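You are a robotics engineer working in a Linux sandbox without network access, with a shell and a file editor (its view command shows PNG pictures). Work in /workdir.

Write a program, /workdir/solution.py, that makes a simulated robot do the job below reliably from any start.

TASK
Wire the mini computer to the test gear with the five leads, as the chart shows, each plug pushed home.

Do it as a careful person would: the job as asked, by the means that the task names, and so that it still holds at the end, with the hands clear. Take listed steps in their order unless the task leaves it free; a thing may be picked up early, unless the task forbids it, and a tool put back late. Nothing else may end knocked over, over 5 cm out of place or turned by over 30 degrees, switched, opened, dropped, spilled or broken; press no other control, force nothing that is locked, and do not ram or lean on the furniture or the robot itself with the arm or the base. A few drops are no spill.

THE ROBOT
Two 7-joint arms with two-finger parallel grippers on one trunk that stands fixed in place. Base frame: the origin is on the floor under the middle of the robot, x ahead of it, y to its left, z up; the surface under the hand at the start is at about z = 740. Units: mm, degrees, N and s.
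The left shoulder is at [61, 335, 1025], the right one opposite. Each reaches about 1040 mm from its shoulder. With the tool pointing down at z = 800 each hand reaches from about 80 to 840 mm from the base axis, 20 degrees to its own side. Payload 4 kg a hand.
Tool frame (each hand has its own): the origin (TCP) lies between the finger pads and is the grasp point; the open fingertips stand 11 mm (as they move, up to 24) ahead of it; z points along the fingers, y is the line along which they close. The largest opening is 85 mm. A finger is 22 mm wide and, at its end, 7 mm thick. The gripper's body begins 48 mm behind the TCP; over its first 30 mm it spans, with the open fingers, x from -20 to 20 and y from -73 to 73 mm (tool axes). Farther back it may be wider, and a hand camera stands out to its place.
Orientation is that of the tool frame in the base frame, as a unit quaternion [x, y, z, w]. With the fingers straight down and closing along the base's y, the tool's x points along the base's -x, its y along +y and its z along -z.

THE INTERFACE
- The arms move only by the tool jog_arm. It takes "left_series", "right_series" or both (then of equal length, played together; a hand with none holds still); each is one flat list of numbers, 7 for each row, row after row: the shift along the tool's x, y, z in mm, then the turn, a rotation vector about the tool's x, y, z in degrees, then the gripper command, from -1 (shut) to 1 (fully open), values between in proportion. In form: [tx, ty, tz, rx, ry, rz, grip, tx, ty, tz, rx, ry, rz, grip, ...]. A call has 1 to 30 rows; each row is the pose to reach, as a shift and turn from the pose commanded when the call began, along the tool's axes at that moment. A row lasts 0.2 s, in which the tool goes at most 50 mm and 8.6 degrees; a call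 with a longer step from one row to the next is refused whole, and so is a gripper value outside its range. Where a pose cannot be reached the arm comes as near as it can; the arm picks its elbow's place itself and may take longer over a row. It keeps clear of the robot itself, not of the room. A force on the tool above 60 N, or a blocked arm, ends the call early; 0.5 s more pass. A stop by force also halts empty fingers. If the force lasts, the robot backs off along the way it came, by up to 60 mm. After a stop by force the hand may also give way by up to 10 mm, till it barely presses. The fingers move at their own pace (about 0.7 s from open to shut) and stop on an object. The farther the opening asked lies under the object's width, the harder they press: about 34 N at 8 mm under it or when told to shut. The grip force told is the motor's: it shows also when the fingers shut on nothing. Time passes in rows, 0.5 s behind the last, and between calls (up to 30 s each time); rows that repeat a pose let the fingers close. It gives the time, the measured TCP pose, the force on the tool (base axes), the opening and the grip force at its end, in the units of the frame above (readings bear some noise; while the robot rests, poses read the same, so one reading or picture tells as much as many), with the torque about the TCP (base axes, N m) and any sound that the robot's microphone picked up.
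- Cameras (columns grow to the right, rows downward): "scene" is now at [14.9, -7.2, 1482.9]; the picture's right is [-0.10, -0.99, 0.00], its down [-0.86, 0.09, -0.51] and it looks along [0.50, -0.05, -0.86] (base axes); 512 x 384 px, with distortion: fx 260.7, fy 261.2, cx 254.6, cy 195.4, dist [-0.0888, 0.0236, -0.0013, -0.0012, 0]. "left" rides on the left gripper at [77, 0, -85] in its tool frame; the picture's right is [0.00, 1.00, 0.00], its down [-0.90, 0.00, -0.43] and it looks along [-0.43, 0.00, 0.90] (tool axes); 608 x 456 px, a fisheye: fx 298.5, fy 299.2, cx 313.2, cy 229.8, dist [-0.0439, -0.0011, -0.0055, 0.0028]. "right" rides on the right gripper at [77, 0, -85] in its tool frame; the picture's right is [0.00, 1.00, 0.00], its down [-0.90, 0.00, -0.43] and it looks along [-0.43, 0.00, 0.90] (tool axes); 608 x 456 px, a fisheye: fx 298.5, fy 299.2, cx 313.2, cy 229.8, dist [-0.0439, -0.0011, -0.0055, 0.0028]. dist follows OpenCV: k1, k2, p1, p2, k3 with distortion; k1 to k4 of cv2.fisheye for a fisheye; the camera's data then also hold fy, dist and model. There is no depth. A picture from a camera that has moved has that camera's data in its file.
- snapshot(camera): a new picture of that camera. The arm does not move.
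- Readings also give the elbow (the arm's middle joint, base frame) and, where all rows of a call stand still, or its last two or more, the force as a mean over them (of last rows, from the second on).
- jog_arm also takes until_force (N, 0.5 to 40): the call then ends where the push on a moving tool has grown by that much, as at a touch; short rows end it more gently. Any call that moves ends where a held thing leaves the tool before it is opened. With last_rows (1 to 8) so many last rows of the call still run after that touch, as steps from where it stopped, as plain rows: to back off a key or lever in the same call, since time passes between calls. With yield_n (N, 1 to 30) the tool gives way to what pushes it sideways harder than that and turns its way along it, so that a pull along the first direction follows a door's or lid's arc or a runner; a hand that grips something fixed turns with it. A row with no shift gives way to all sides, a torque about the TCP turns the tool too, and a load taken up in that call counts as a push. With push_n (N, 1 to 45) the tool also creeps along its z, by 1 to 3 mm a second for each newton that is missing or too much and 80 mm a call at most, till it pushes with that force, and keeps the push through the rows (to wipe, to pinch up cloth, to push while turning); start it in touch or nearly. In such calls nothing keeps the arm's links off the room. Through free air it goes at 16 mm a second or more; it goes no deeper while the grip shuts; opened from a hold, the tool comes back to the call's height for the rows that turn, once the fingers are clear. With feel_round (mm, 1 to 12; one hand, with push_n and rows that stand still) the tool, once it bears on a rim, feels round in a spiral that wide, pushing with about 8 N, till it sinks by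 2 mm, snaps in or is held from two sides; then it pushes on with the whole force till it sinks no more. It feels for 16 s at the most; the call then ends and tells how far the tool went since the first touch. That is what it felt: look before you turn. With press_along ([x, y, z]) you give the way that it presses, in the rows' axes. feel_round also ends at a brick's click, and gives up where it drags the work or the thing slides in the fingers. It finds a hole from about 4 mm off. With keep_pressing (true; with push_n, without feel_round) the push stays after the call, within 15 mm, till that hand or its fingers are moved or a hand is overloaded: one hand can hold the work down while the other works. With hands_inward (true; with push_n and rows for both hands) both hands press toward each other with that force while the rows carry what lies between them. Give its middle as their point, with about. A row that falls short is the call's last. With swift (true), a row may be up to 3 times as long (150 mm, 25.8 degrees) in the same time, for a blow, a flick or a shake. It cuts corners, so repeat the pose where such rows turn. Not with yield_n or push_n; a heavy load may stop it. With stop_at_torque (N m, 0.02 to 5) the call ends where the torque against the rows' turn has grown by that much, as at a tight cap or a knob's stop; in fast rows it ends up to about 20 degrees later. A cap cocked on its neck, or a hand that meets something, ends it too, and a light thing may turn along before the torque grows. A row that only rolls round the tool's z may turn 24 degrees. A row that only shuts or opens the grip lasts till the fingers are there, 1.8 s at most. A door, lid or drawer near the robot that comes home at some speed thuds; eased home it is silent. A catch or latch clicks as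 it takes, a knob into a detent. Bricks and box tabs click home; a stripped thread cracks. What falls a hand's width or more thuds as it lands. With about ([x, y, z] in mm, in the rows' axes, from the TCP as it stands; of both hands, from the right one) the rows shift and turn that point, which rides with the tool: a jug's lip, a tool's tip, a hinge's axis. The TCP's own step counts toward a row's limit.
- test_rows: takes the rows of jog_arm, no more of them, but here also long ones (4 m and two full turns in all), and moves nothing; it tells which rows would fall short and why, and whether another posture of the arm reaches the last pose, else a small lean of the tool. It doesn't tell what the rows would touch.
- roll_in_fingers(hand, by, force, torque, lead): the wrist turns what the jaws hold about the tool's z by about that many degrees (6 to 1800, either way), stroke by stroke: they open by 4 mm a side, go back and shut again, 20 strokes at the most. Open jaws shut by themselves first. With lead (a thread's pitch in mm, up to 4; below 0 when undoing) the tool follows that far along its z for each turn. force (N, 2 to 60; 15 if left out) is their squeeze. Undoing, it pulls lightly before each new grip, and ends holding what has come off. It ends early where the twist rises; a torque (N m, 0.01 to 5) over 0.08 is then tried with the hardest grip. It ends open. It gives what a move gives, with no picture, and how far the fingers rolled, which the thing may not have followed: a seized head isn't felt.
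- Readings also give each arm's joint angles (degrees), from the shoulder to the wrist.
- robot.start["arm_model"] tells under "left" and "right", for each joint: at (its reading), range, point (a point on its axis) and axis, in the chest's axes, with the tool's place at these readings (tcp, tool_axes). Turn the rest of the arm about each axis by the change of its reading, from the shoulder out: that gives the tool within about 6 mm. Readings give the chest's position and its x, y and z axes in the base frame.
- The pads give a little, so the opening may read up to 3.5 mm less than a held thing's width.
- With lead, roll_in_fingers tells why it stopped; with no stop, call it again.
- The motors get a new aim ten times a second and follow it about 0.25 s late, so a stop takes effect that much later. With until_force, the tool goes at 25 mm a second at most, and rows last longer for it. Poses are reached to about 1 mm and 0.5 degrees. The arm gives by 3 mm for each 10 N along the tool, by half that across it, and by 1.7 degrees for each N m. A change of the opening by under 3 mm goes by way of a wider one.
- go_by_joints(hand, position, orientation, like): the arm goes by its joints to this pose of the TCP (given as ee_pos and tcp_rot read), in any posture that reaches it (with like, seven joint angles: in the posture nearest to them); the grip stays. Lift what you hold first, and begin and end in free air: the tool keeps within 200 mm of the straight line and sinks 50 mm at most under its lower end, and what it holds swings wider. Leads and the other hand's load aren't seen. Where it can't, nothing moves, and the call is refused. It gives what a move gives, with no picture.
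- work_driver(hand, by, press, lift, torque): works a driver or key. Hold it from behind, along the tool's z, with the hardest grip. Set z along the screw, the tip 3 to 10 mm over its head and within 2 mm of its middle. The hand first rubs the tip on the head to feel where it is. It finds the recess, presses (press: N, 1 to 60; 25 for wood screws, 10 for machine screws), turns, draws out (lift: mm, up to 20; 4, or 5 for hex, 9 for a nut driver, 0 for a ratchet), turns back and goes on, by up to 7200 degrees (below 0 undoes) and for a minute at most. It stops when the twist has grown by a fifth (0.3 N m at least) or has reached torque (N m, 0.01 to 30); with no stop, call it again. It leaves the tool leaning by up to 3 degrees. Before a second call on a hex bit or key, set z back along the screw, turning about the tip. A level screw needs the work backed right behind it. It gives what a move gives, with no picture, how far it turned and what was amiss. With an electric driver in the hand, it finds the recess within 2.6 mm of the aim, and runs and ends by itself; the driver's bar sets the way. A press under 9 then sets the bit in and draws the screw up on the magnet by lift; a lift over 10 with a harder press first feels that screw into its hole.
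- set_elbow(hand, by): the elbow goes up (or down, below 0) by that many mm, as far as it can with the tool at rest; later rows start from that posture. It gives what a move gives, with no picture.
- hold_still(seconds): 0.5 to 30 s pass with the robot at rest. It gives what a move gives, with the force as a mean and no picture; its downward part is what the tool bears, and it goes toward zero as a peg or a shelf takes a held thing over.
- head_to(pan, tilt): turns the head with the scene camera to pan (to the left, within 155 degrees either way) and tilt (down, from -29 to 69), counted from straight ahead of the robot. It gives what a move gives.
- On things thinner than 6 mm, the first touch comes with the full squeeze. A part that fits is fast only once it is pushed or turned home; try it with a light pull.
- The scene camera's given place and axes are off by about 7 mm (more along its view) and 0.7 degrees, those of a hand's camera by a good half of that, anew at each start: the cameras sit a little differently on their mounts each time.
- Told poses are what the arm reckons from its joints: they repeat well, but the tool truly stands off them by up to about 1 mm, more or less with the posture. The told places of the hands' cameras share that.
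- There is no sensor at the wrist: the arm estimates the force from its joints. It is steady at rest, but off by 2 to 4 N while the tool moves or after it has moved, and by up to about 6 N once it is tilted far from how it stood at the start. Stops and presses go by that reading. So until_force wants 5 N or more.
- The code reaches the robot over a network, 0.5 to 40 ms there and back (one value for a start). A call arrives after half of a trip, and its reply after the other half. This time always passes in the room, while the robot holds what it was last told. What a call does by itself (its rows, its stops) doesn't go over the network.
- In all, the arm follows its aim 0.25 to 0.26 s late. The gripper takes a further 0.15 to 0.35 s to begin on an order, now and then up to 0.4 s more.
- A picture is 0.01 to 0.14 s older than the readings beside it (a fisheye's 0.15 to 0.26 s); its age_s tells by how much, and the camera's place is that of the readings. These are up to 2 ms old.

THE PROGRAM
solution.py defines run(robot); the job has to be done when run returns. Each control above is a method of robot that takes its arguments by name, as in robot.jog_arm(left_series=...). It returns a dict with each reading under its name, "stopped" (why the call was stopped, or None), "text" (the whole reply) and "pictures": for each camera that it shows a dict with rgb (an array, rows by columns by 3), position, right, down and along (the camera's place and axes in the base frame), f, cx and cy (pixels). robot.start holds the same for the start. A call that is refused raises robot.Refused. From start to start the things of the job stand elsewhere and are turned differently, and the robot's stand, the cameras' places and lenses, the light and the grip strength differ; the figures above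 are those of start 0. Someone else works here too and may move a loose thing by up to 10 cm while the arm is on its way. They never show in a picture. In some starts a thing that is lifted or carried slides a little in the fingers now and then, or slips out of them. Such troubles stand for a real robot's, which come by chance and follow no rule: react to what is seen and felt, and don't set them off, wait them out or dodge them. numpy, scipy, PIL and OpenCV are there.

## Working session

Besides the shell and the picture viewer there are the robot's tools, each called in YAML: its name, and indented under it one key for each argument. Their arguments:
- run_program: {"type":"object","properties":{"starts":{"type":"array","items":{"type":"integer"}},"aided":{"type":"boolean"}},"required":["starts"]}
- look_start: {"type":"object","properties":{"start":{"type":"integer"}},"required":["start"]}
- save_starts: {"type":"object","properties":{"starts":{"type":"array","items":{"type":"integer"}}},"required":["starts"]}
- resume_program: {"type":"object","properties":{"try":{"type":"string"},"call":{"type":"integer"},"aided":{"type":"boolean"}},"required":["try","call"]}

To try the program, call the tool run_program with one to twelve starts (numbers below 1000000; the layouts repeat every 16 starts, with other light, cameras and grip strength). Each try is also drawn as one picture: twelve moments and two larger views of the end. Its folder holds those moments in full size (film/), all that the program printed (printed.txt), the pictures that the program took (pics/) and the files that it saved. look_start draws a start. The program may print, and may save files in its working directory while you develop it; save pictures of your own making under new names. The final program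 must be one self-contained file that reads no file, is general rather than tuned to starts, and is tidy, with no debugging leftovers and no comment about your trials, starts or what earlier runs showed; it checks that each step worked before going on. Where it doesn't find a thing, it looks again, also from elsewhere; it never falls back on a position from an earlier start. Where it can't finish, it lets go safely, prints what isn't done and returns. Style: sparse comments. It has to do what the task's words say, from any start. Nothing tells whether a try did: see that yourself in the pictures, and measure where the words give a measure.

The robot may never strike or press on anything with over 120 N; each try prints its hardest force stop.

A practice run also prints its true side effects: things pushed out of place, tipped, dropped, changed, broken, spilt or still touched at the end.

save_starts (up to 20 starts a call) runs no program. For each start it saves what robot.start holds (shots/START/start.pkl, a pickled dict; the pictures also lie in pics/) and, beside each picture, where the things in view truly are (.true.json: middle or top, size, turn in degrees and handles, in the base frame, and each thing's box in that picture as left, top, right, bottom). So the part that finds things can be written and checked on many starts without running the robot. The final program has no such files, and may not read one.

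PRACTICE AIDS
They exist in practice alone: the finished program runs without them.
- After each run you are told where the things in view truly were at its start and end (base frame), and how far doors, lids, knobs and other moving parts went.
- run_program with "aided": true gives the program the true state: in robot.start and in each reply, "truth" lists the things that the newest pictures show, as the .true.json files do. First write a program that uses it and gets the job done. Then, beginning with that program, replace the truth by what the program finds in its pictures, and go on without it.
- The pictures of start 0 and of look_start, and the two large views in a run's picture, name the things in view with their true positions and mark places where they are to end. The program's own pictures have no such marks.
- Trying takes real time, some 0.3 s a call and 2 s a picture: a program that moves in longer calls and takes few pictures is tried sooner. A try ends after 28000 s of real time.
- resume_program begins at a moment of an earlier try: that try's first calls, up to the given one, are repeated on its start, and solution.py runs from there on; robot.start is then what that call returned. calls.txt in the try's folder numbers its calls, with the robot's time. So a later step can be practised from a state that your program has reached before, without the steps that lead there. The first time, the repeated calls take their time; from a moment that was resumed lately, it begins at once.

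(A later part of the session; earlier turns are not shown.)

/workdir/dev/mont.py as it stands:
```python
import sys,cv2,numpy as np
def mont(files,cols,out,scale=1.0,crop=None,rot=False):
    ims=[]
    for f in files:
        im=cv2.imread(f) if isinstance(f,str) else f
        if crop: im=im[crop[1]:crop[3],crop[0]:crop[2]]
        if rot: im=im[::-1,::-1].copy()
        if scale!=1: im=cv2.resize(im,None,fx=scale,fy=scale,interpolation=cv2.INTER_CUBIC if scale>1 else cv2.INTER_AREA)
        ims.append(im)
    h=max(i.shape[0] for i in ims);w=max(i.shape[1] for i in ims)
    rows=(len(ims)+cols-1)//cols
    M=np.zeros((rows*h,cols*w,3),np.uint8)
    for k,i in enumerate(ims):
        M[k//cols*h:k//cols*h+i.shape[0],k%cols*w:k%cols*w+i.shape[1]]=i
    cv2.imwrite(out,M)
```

View /workdir/view/a.png

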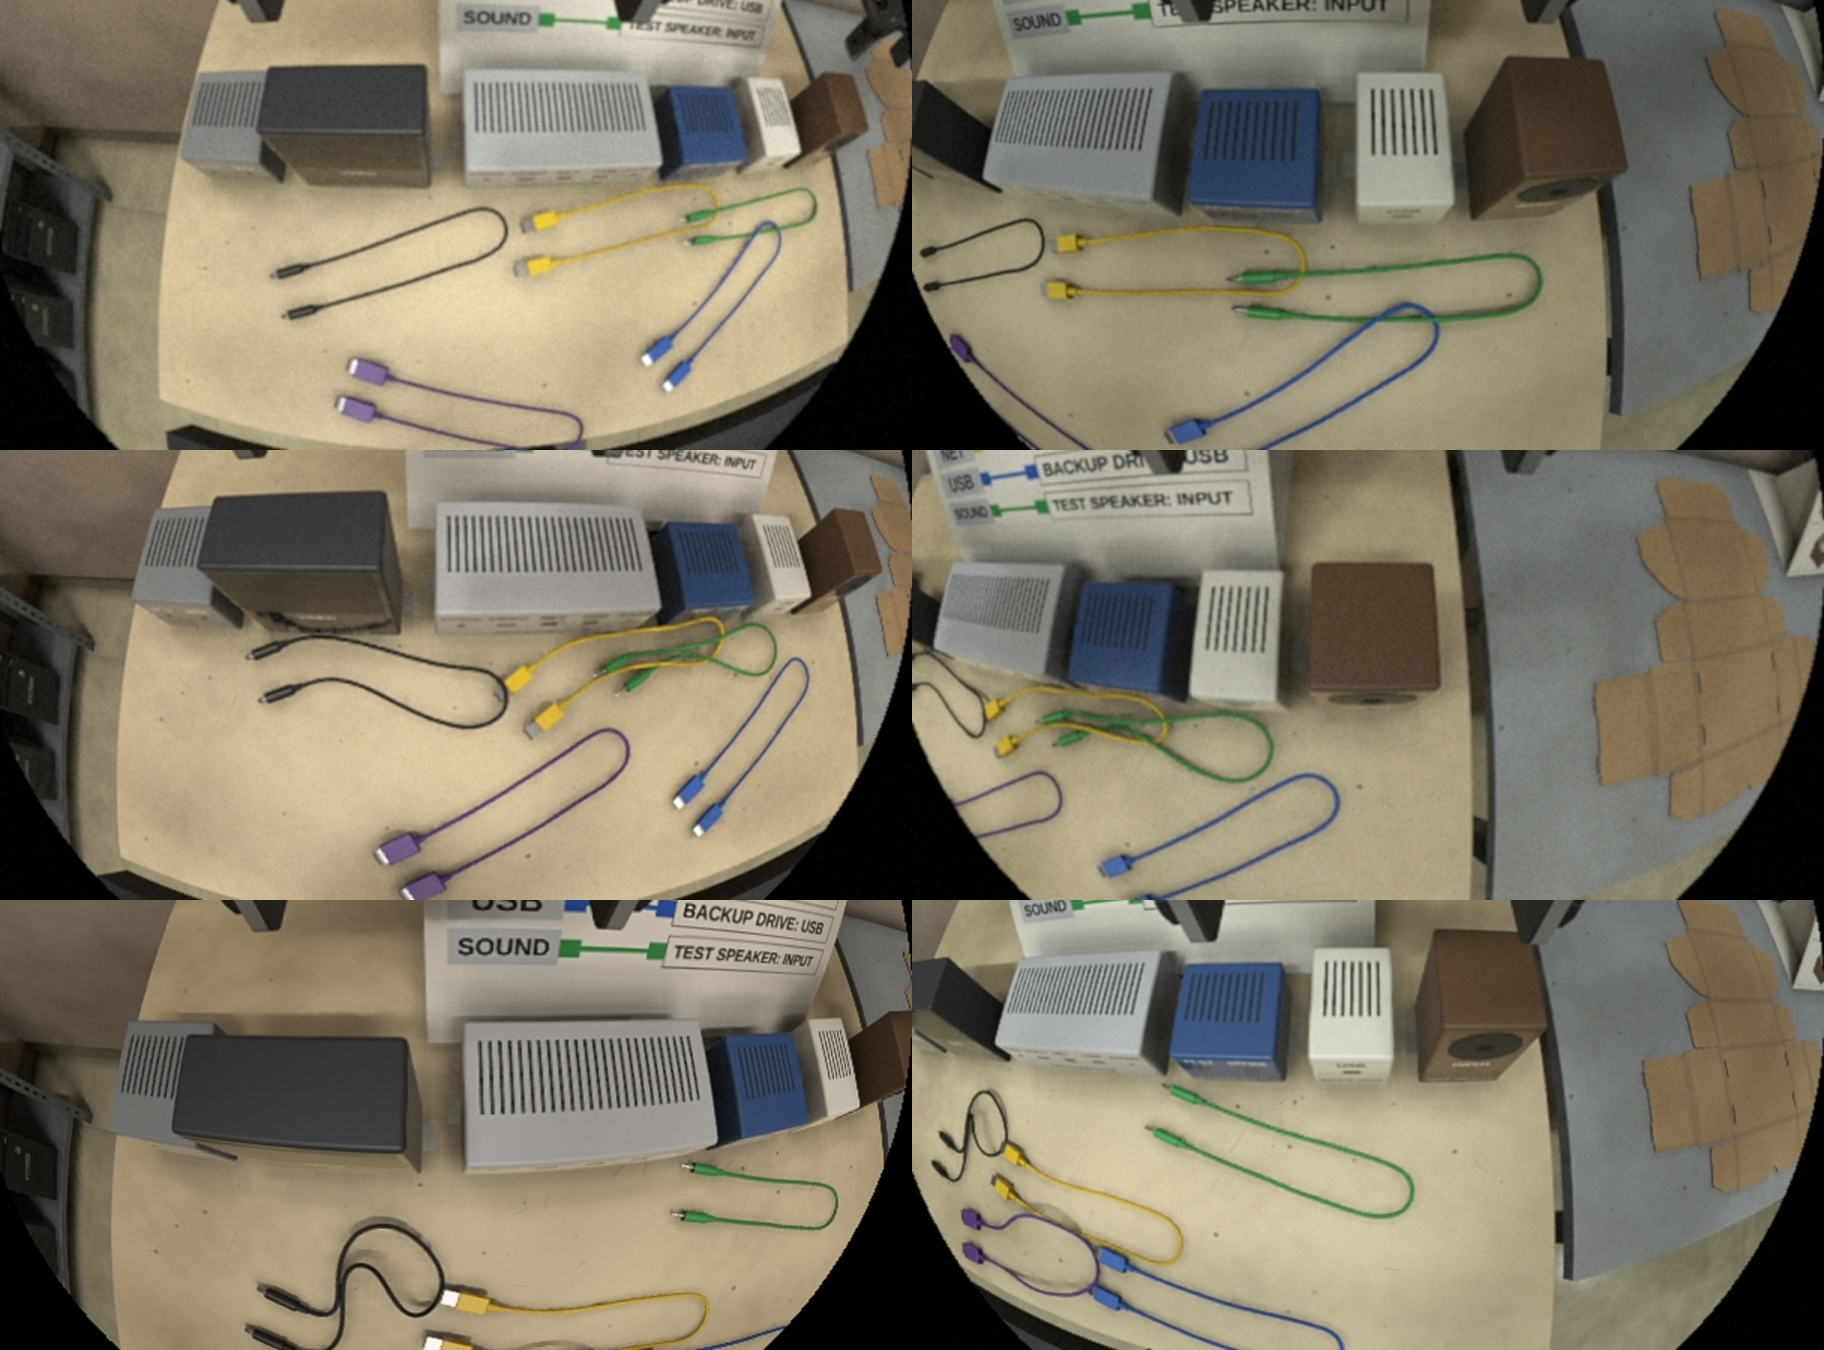

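```bash
cd /workdir && cat > dev/geo.py <<'E'
import numpy as np, cv2, json, pickle
from scipy.spatial.transform import Rotation as Rot
class Cam:
    def __init__(s,p):
        s.rgb=p.get('rgb'); s.pos=np.array(p['position'],float)
        R=np.array([p['right'],p['down'],p['along']],float).T
        u,_,vt=np.linalg.svd(R); s.R=u@vt
        s.f=np.array([p['f'],p.get('fy',p['f'])]); s.c=np.array([p['cx'],p['cy']]); s.k=np.array(p['dist'],float); s.fish=p['model']=='fisheye'
    def project(s,P):
        q=(np.asarray(P,float)-s.pos)@s.R
        k=s.k
        if s.fish:
            r=np.hypot(q[...,0],q[...,1])+1e-12; t=np.arctan2(r,q[...,2]); t2=t*t
            d=t*(1+t2*(k[0]+t2*(k[1]+t2*(k[2]+t2*k[3]))))
            return q[...,:2]*(d/r)[...,None]*s.f+s.c
        x=q[...,0]/q[...,2];y=q[...,1]/q[...,2];r2=x*x+y*y
        g=1+r2*(k[0]+r2*(k[1]+r2*k[4]))
        return np.stack([x*g+2*k[2]*x*y+k[3]*(r2+2*x*x),y*g+k[2]*(r2+2*y*y)+2*k[3]*x*y],-1)*s.f+s.c
    def ray(s,px):
        u=(np.asarray(px,float)-s.c)/s.f;k=s.k
        if s.fish:
            d=np.linalg.norm(u,axis=-1)+1e-12;t=d.copy()
            for _ in range(12):
                t2=t*t;t=d/(1+t2*(k[0]+t2*(k[1]+t2*(k[2]+t2*k[3]))))
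            q=np.concatenate([u*(np.sin(t)/d)[...,None],np.cos(t)[...,None]],-1)
        else:
            x,y=u[...,0].copy(),u[...,1].copy()
            for _ in range(12):
                r2=x*x+y*y;g=1+r2*(k[0]+r2*(k[1]+r2*k[4]))
                x,y=(u[...,0]-2*k[2]*x*y-k[3]*(r2+2*x*x))/g,(u[...,1]-k[2]*(r2+2*y*y)-2*k[3]*x*y)/g
            q=np.stack([x,y,np.ones_like(x)],-1);q/=np.linalg.norm(q,axis=-1,keepdims=True)
        return q@s.R.T
    def hit(s,px,o,n):
        d=s.ray(px);n=np.array(n,float);t=((np.array(o,float)-s.pos)@n)/(d@n)
        return s.pos+d*t[...,None]
    def warp(s,o,ex,ey,w,h,res):
        a,b=np.meshgrid(np.arange(w)*res,np.arange(h)*res)
        P=np.array(o,float)+a[...,None]*np.array(ex,float)+b[...,None]*np.array(ey,float)
        m=s.project(P).astype(np.float32)
        return cv2.remap(s.rgb,m[...,0],m[...,1],cv2.INTER_CUBIC)
def load(png):
    p=json.load(open(png[:-4]+'.json'));p['rgb']=cv2.imread(png)[...,::-1].copy();return Cam(p)
E
python3 -c "
import sys;sys.path.insert(0,'dev')
from geo import *
from mont import mont
ims=[]
for i in (0,1,11,15):
  for c in ('scene','left'):
    cam=load(f'shots/{i}/pics/000_{c}.png')
    im=cam.warp([850,650,740],[0,-1,0],[-1,0,0],1200,750,1.0)[...,::-1].copy()
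    for x in range(200,850,100): cv2.line(im,(0,850-x),(1200,850-x),(0,0,255),1);cv2.putText(im,str(x),(0,850-x),0,0.7,(0,0,255),2)
    for y in range(-500,650,100): cv2.line(im,(650-y,0),(650-y,750),(0,0,255),1);cv2.putText(im,str(y),(650-y,20),0,0.7,(0,0,255),2)
    ims.append(im)
mont(ims,2,'view/a.png',0.65)
"
```

```text
(no output)
```

View /workdir/view/a.png

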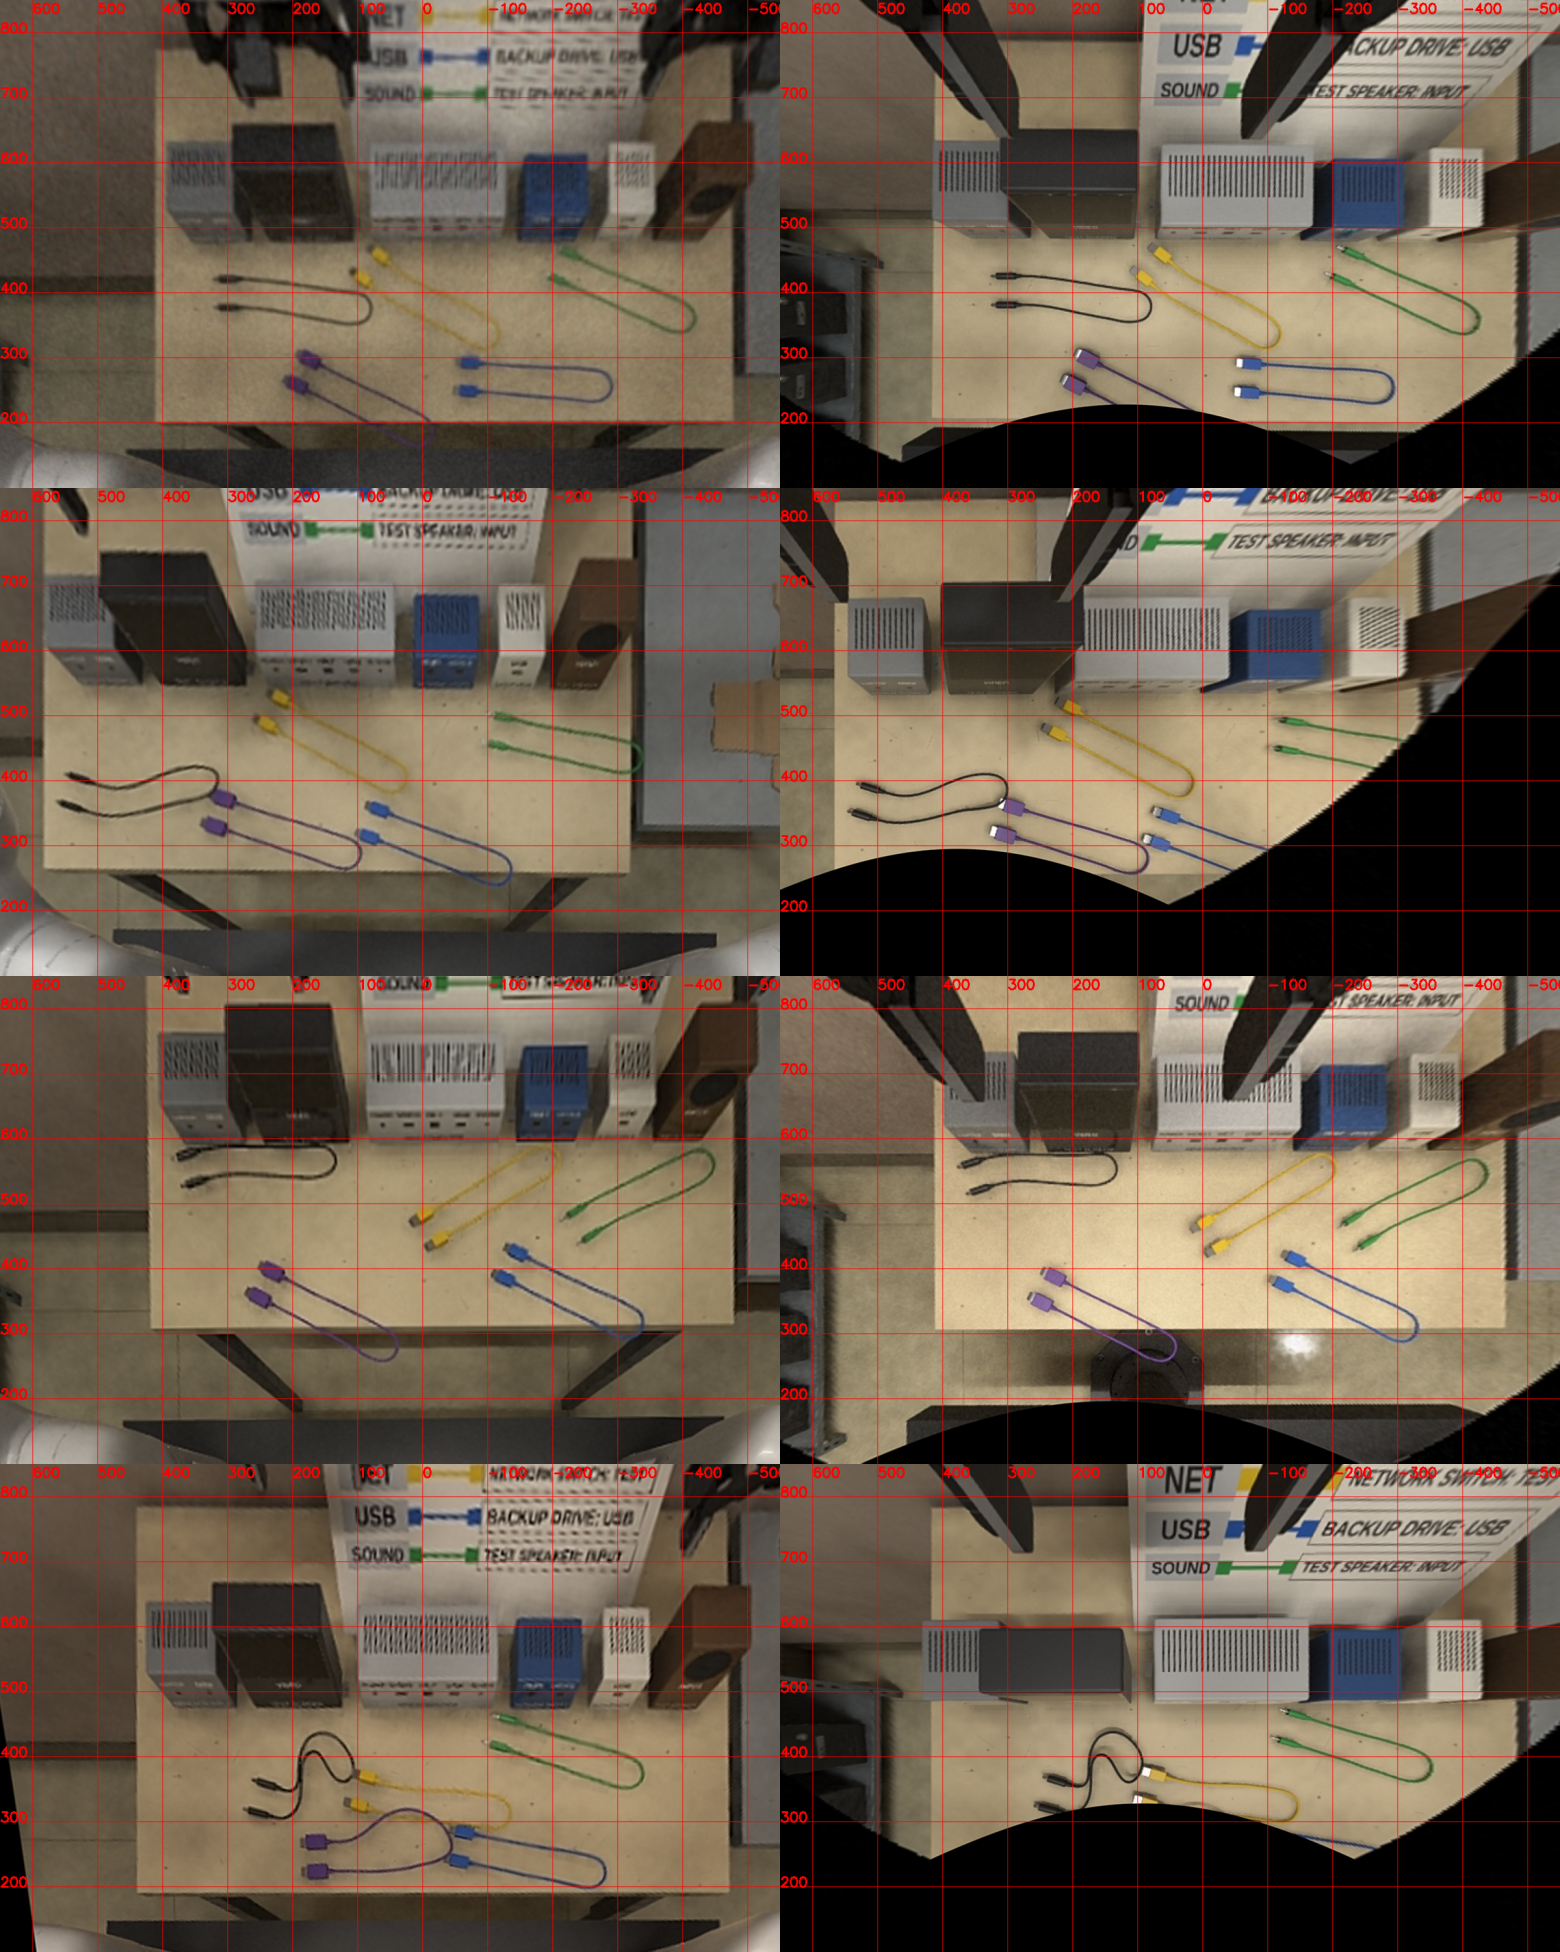

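```bash
cd /workdir && cat > dev/base.py <<'E'
import numpy as np, cv2, time
from scipy.spatial.transform import Rotation as Rot

def tool(yaw, tilt):
    """heading yaw (deg) = where the plug points; tilt = fingers lean forward"""
    return (Rot.from_euler('z', yaw, degrees=True) * Rot.from_euler('y', -tilt, degrees=True) * Rot.from_quat([0, 1, 0, 0])).as_matrix()

class Arm:
    def __init__(s, robot, side):
        s.robot, s.side = robot, side
        s.read(robot.start); s.p, s.R, s.g = s.mp.copy(), s.mR.copy(), 1.0
    def read(s, r):
        s.r = r
        s.mp = np.array(r[s.side + '_ee_pos']); s.mR = Rot.from_quat(r[s.side + '_tcp_rot']).as_matrix()
        s.F = np.array(r[s.side + '_wrist_force']); s.w = r[s.side + '_width']
    def move(s, p=None, R=None, g=None, step=40, ang=7.5, hold=0, **kw):
        p = s.p if p is None else np.array(p, float); R = s.R if R is None else R; g = s.g if g is None else g
        rv = Rot.from_matrix(s.R.T @ R).as_rotvec(degrees=True)
        n = max(1, int(np.ceil(max(np.linalg.norm(p - s.p) / step, np.linalg.norm(rv) / ang))))
        poses = [(s.p + (p - s.p) * k / n, s.R @ Rot.from_rotvec(rv * k / n, degrees=True).as_matrix()) for k in range(1, n + 1)]
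        poses += [poses[-1]] * hold
        for i in range(0, len(poses), 30):
            rows = []
            for q, Q in poses[i:i + 30]:
                rows += list(s.R.T @ (q - s.p)) + list(Rot.from_matrix(s.R.T @ Q).as_rotvec(degrees=True)) + [g]
            r = s.robot.jog_arm(**{s.side + '_series': [float(v) for v in rows]}, **kw)
            s.read(r); s.p, s.R, s.g = q, Q, g
            if r['stopped']:
                s.p, s.R = s.mp.copy(), s.mR.copy(); break
        return r
E
cat dev/base.py > solution.py; cat >> solution.py <<'E'

def run(robot):
    L, Rr = Arm(robot, 'left'), Arm(robot, 'right')
    print(robot.start.keys(), robot.start.get('truth'))
    Rr.move([400, -450, 1000])
    t=time.time()
    r = L.move([400, 320, 900], tool(0, 30))
    print(r['text'], r['pictures'].keys(), time.time()-t)
    for y in (320, 200, 100, -20):
        r = L.move([440, y, 800], tool(0, 35))
        t=time.time()
        r = robot.snapshot(camera='left')
        print(r['text'], r['pictures'].keys(), time.time()-t)
    r=robot.snapshot(camera='scene')
    L.move([440, -20, 900], tool(0, 35))
    L.move([400, 300, 950], tool(0, 35))
    Rr.move([400, -380, 900], tool(0, 35))
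    for y in (-380, -300, -200, -20):
        r = Rr.move([440, y, 800], tool(0, 35))
        r = robot.snapshot(camera='right')
        print(r['text'])
    r=robot.snapshot(camera='left')
    r=robot.snapshot(camera='scene')
    Rr.move([400, -100, 950], tool(0, 35))
E
```

```text
(no output)
```

run_program:
  starts: [0]
  aided: true

```text
start 0: the program ran to its end; ended at 23 s after 25 calls; force stops 0; side effects: none; picture: runs/003_start0/film.png
truly, at the start (base frame, mm): black power lead middle [391.0, 178.0, 742.0]; black power plug middle [381.0, 303.0, 745.0], turned 1.0 degrees; black power plug middle [425.0, 304.0, 745.0], turned 1.0 degrees; purple video lead middle [223.0, 74.0, 742.0]; purple video plug middle [261.0, 197.0, 745.0], turned -27.0 degrees; purple video plug middle [300.0, 177.0, 745.0], turned -27.0 degrees; yellow network lead middle [376.0, -27.0, 742.0]; yellow network plug middle [425.0, 96.0, 746.0], turned -38.0 degrees; yellow network plug middle [459.0, 69.0, 746.0], turned -38.0 degrees; blue data lead middle [265.0, -195.0, 742.0]; blue data plug middle [251.0, -68.0, 744.0], turned -4.0 degrees; blue data plug middle [295.0, -70.0, 744.0], turned -4.0 degrees; green sound lead middle [394.0, -329.0, 742.0]; green sound plug middle [425.0, -202.0, 745.0], turned -23.0 degrees; green sound plug middle [466.0, -220.0, 745.0], turned -23.0 degrees; wiring chart middle [690.0, -105.0, 873.0], turned -90.0 degrees
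truly, at the end (base frame, mm): black power lead middle [391.0, 178.0, 742.0]; black power plug middle [381.0, 303.0, 745.0], turned 1.0 degrees; black power plug middle [425.0, 304.0, 745.0], turned 1.0 degrees; purple video lead middle [223.0, 74.0, 742.0]; purple video plug middle [261.0, 197.0, 745.0], turned -27.0 degrees; purple video plug middle [300.0, 177.0, 745.0], turned -27.0 degrees; yellow network lead middle [376.0, -27.0, 742.0]; yellow network plug middle [425.0, 96.0, 746.0], turned -38.0 degrees; yellow network plug middle [459.0, 69.0, 746.0], turned -38.0 degrees; blue data lead middle [265.0, -195.0, 742.0]; blue data plug middle [251.0, -68.0, 744.0], turned -4.0 degrees; blue data plug middle [295.0, -70.0, 744.0], turned -4.0 degrees; green sound lead middle [394.0, -329.0, 742.0]; green sound plug middle [425.0, -202.0, 745.0], turned -23.0 degrees; green sound plug middle [466.0, -220.0, 745.0], turned -23.0 degrees; wiring chart middle [690.0, -105.0, 873.0], turned -90.0 degrees
truly, parts that move: brown mailer left inner wall turns from 90 (shut) to 0 (open) degrees: 0 at the start, 0 to 0 on the way, 0 at the end
115.0, 742.0], [447.0, 52.0, 746.0], [412.0, 79.0, 746.0]], 'top_z': 746.0}, {'name': 'yellow network plug', 'centre': [425.0, 96.0, 746.0], 'size': [15.0, 13.0, 46.0], 'yaw': -38.0, 'tilt': 90, 'foot_top_z': [740.0, 753.0]}, {'name': 'yellow network plug', 'centre': [459.0, 69.0, 746.0], 'size': [15.0, 13.0, 46.0], 'yaw': -38.0, 'tilt': 90, 'foot_top_z': [740.0, 753.0]}, {'name': 'blue data lead', 'centre': [265.0, -195.0, 742.0], 'corners': [[244.0, -284.0, 742.0], [274.0, -286.0, 742.0], [294.0, -91.0, 744.0], [250.0, -88.0, 744.0]], 'top_z': 744.0}, {'name': 'blue data plug', 'centre': [251.0, -68.0, 744.0], 'size': [17.0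, 9.0, 46.0], 'yaw': -4.0, 'tilt': 90, 'foot_top_z': [740.0, 749.0]}, {'name': 'blue data plug', 'centre': [295.0, -70.0, 744.0], 'size': [17.0, 9.0, 46.0], 'yaw': -4.0, 'tilt': 90, 'foot_top_z': [740.0, 749.0]}, {'name': 'green sound lead', 'centre': [394.0, -329.0, 742.0], 'corners': [[344.0, -404.0, 742.0], [374.0, -418.0, 742.0], [457.0, -240.0, 745.0], [416.0, -223.0, 745.0]], 'top_z': 745.0}, {'name': 'green sound plug', 'centre': [425.0, -202.0, 745.0], 'size': [10.0, 10.0, 49.0], 'yaw': -23.0, 'tilt': 90, 'foot_top_z': [740.0, 750.0]}, {'name': 'green sound plug', 'centre': [466.0, -220.0, 745.0], 'size': [10.0, 10.0, 49.0], 'yaw': -23.0, 'tilt': 90, 'foot_top_z': [740.0, 750.0]}, {'name': 'wiring chart', 'centre': [690.0, -105.0, 873.0], 'size': [420.0, 193.0, 265.0], 'yaw': -90.0, 'tilt': 0, 'foot_top_z': [740.0, 1005.0]}]
time_s: 5.7
left_ee_pos: [399.5, 319.5, 899.3]
left_tcp_rot: [0.001, 0.966, -0.003, 0.259]
left_wrist_force: [-0.3, 1.1, 0.9]
left_moment: [0.04, -0.07, -0.09]
left_width: 85.0
left_gripper_force: 0.0
left_joint angles: [-60.2, 42.0, -96.5, 145.3, 90.9, 53.6, 81.6]
left_elbow: [187.1, 575.9, 1342.0]
right_ee_pos: [399.6, -450.0, 999.7]
right_tcp_rot: [0.0, 1.0, 0.0, 0.0]
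right_wrist_force: [-3.3, -0.9, 0.6]
right_moment: [0.32, -0.36, -0.15]
right_width: 85.0
right_gripper_force: 0.2
right_joint angles: [-74.5, 34.1, -85.3, 102.7, 35.0, 76.8, 161.1]
right_elbow: [111.1, -555.1, 1377.1]
left joints allow a turn about the tool's z of: [90.0, -250.0]
chest position: [-0.1, 0.0, 1024.8]
chest axes: [[1.0, 0.0, 0.0], [0.0, 1.0, 0.0], [0.0, 0.0, 1.0]]
head pan, tilt: [-5.9, 59.6] dict_keys([]) 3.9541003704071045
taken dict_keys(['left']) 1.6630053520202637
taken dict_keys(['left']) 1.4325859546661377
taken dict_keys(['left']) 1.5571050643920898
taken dict_keys(['left']) 1.5846154689788818
taken
taken
taken
taken
```

```bash
cd /workdir; ls -R runs/003_start0; cat runs/003_start0/calls.txt | cut -c1-200; cat runs/003_start0/pics/*left.true.json | grep -o '"name": "[a-z ]*"' | sort | uniq -c;  python3 -c "
import sys,glob;sys.path.insert(0,'dev')
from mont import mont
f=sorted(glob.glob('runs/003_start0/pics/*left.png'))[1:5]+sorted(glob.glob('runs/003_start0/pics/*right.png'))[1:3]
print(f)
mont(f,2,'view/a.png',1.6,(0,20,608,400),rot=True)
"
```

```text
runs/003_start0:
calls.txt
film
film.png
pics
printed.txt
solution.py

runs/003_start0/film:
00_0s.png
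01_0s.png
02_6s.png
03_6s.png
04_11s.png
05_11s.png
06_17s.png
07_17s.png
08_21s.png
09_21s.png
10_23s.png
11_23s.png

runs/003_start0/pics:
000_left.json
000_left.png
000_right.json
000_right.png
000_scene.json
000_scene.png
005_left.json
005_left.png
007_left.json
007_left.png
009_left.json
009_left.png
011_left.json
011_left.png
012_scene.json
012_scene.png
018_right.json
018_right.png
020_right.json
020_right.png
022_right.json
022_right.png
024_right.json
024_right.png
025_left.json
025_left.png
026_scene.json
026_scene.png
1 1.6 s jog_arm
2 5.7 s jog_arm
3 7.0 s jog_arm
4 7.1 s snapshot
5 8.3 s jog_arm
6 8.3 s snapshot
7 9.4 s jog_arm
8 9.5 s snapshot
9 10.6 s jog_arm
10 10.7 s snapshot
11 10.7 s snapshot
12 12.0 s jog_arm
13 14.5 s jog_arm
14 16.6 s jog_arm
15 17.6 s jog_arm
16 17.6 s snapshot
17 18.4 s jog_arm
18 18.4 s snapshot
19 19.6 s jog_arm
20 19.6 s snapshot
21 21.2 s jog_arm
22 21.2 s snapshot
23 21.2 s snapshot
24 21.3 s snapshot
25 22.9 s jog_arm
['runs/003_start0/pics/005_left.png', 'runs/003_start0/pics/007_left.png', 'runs/003_start0/pics/009_left.png', 'runs/003_start0/pics/011_left.png', 'runs/003_start0/pics/018_right.png', 'runs/003_start0/pics/020_right.png']cat: 'runs/003_start0/pics/*left.true.json': No such file or directory
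```

View /workdir/view/a.png

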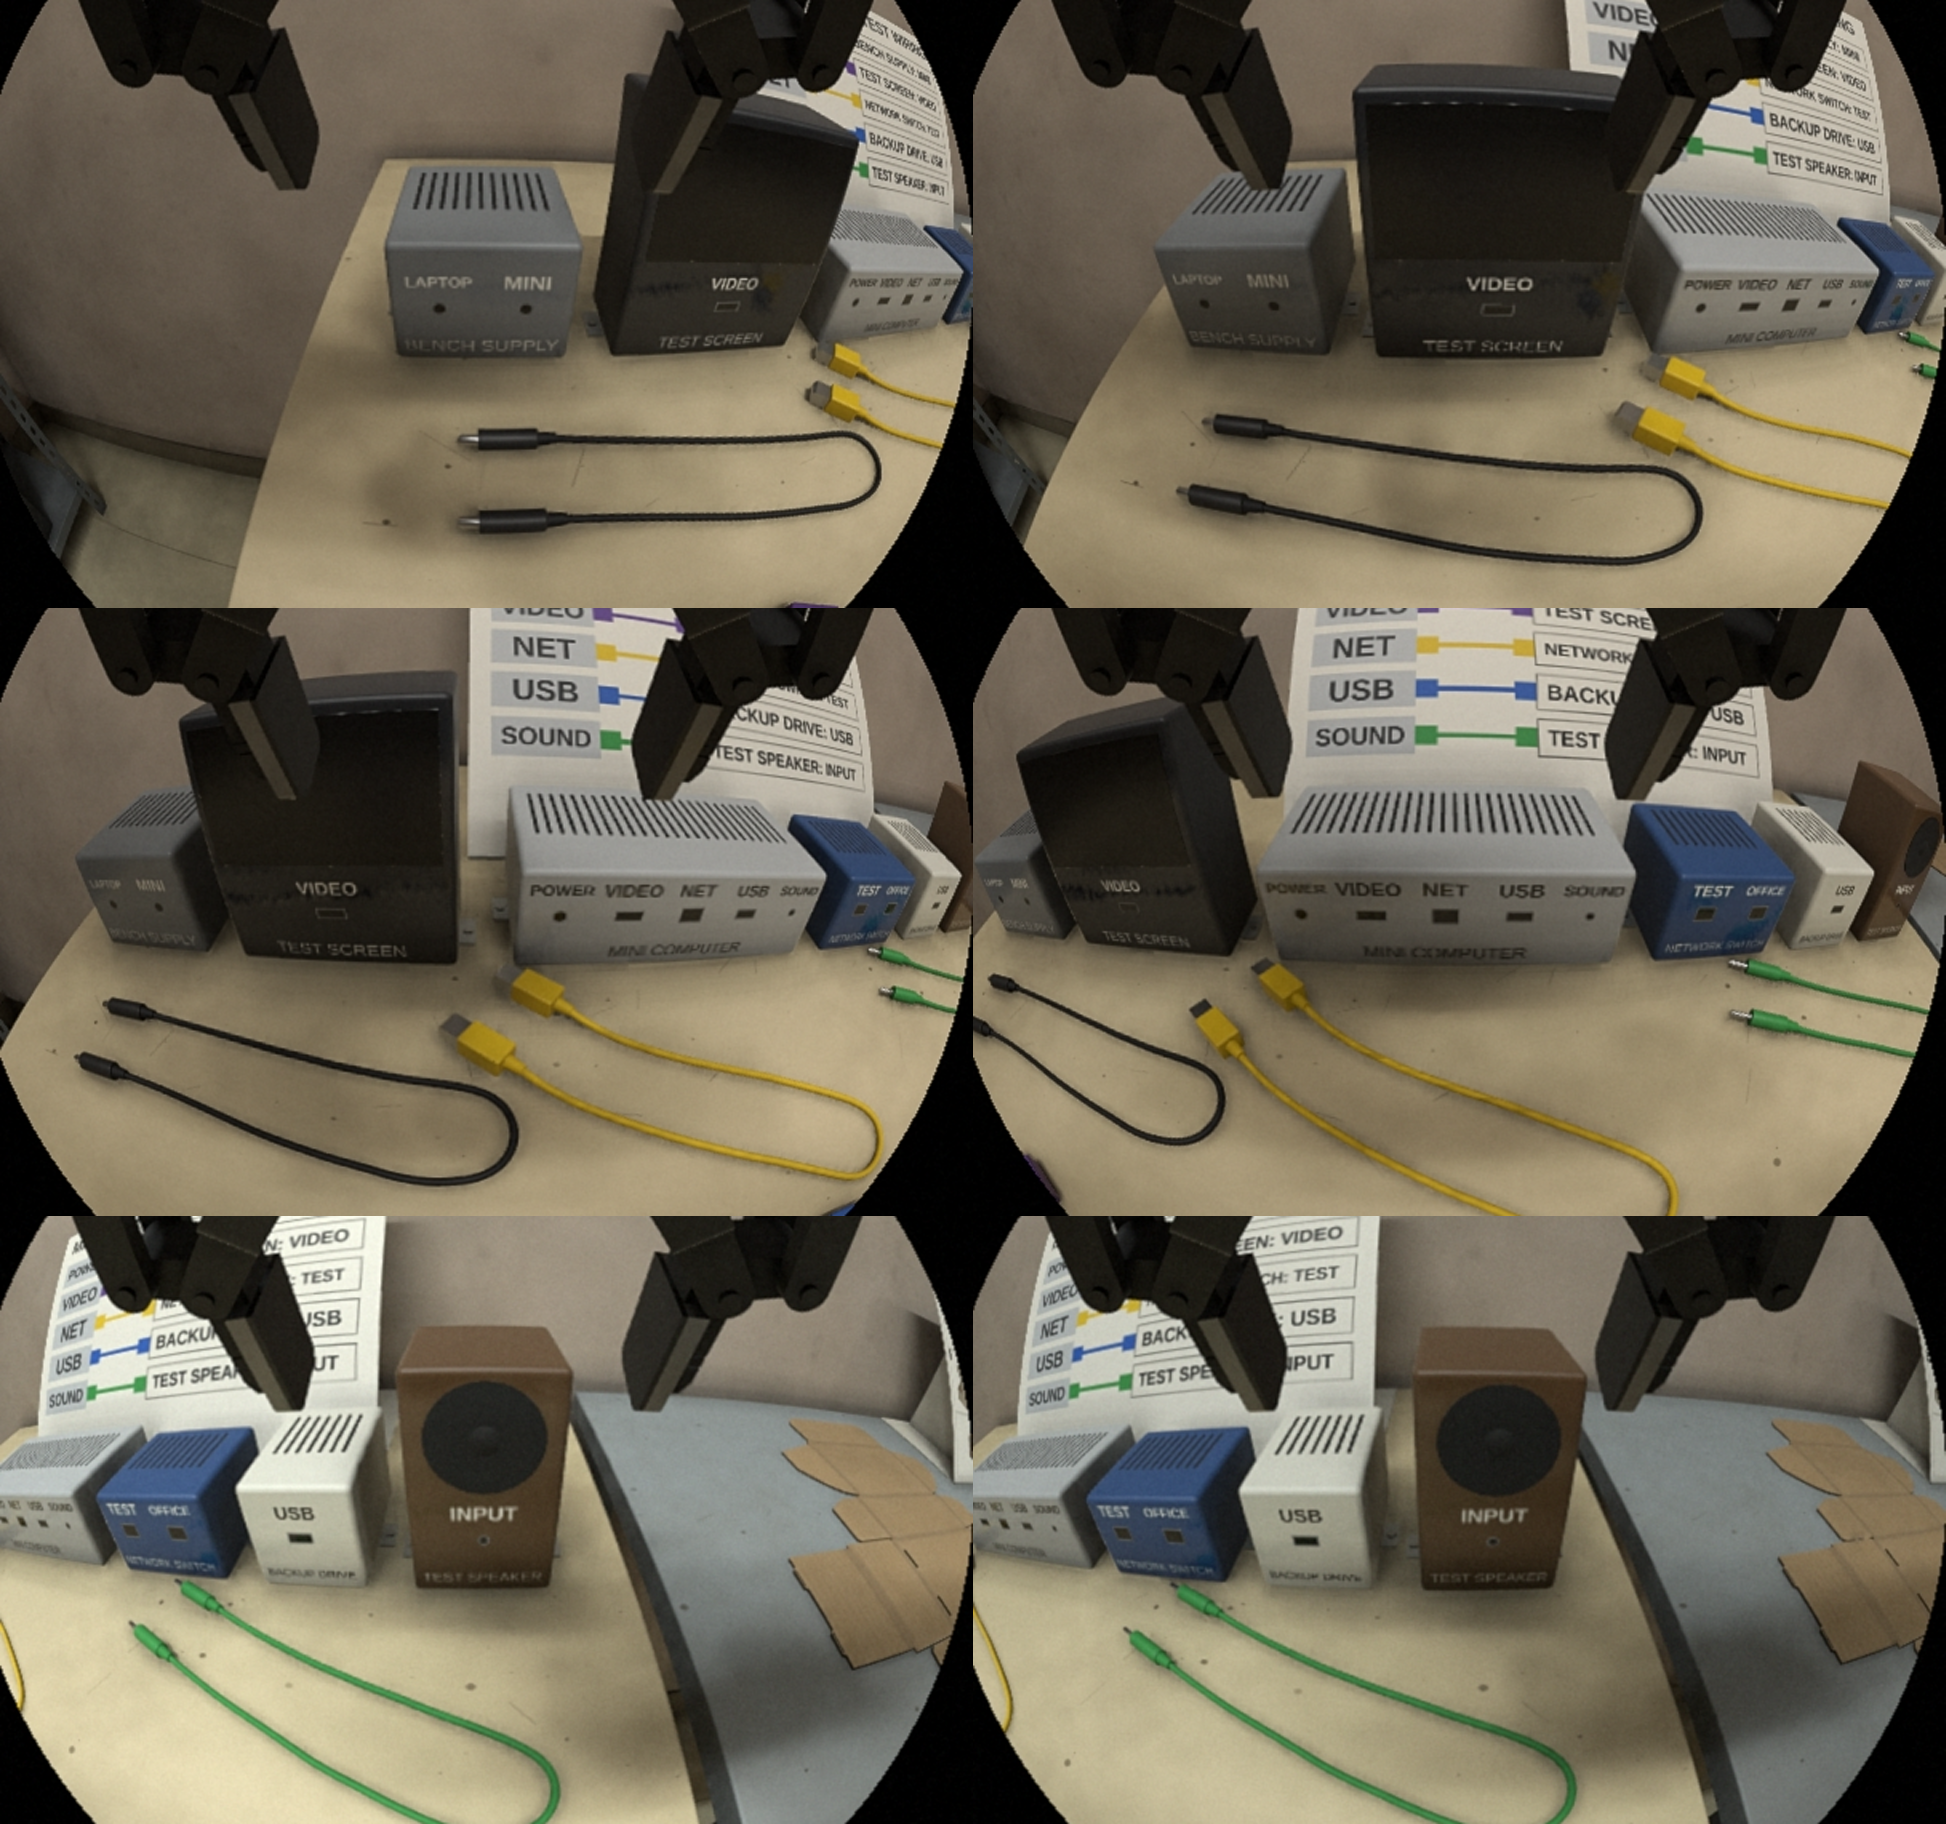

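View /workdir/runs/003_start0/film.png

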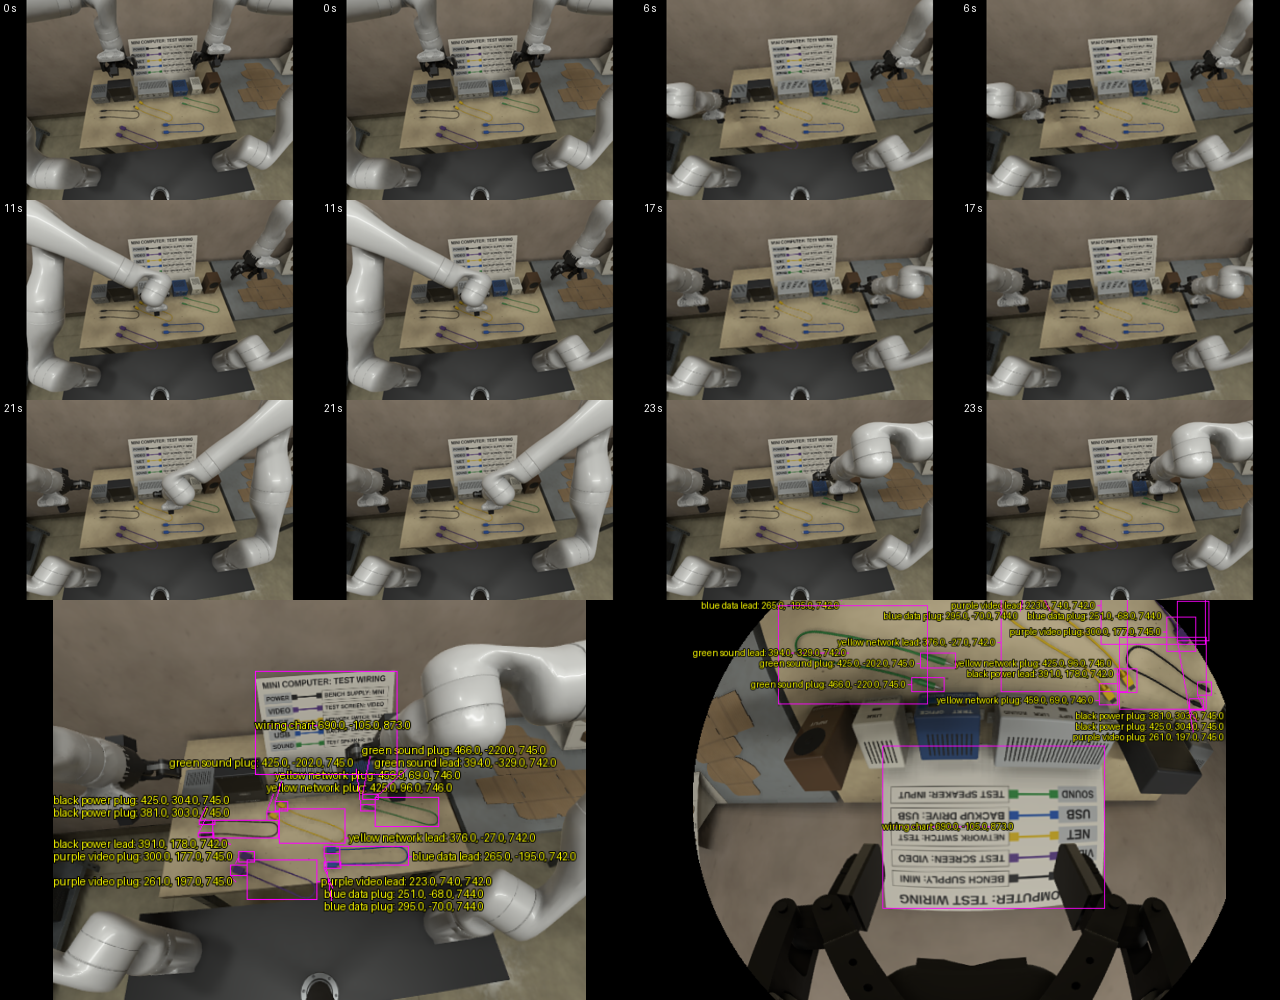

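```bash
cd /workdir && cat > dev/t1.py <<'E'
import sys,glob;sys.path.insert(0,'dev')
from geo import *
from mont import mont
d='runs/003_start0/pics/'
cams={k:load(d+k+'.png') for k in '005_left 007_left 009_left 011_left 018_right 020_right 022_right 024_right'.split()}
for k,c in cams.items(): print(k,c.pos)
ims=[]
for k,c in cams.items():
    im=c.warp([485,400,880],[0,-1,0],[0,0,-1],1760,300,0.5)[...,::-1].copy()
    for y in range(-450,400,50): cv2.line(im,((400-y)*2,0),((400-y)*2,20),(0,0,255),1);cv2.putText(im,str(y),((400-y)*2,30),0,0.5,(0,0,255),1)
    for z in range(740,880,20): cv2.line(im,(0,(880-z)*2),(20,(880-z)*2),(0,0,255),1);cv2.putText(im,str(z),(20,(880-z)*2),0,0.5,(0,0,255),1)
    ims.append(im)
mont([ims[i] for i in (0,1,3,7,6,4)],1,'view/a.png')
E
python3 dev/t1.py
```

```text
005_left [293.3 318.6 929.5]
007_left [292.8 198.6 929.7]
009_left [293.   98.7 929.9]
011_left [293.2 -21.6 929.5]
018_right [ 297.2 -385.8  929.8]
020_right [ 298.7 -366.7  932.1]
022_right [ 298.6 -265.4  932.2]
024_right [298.2 -86.1 932.7]
```

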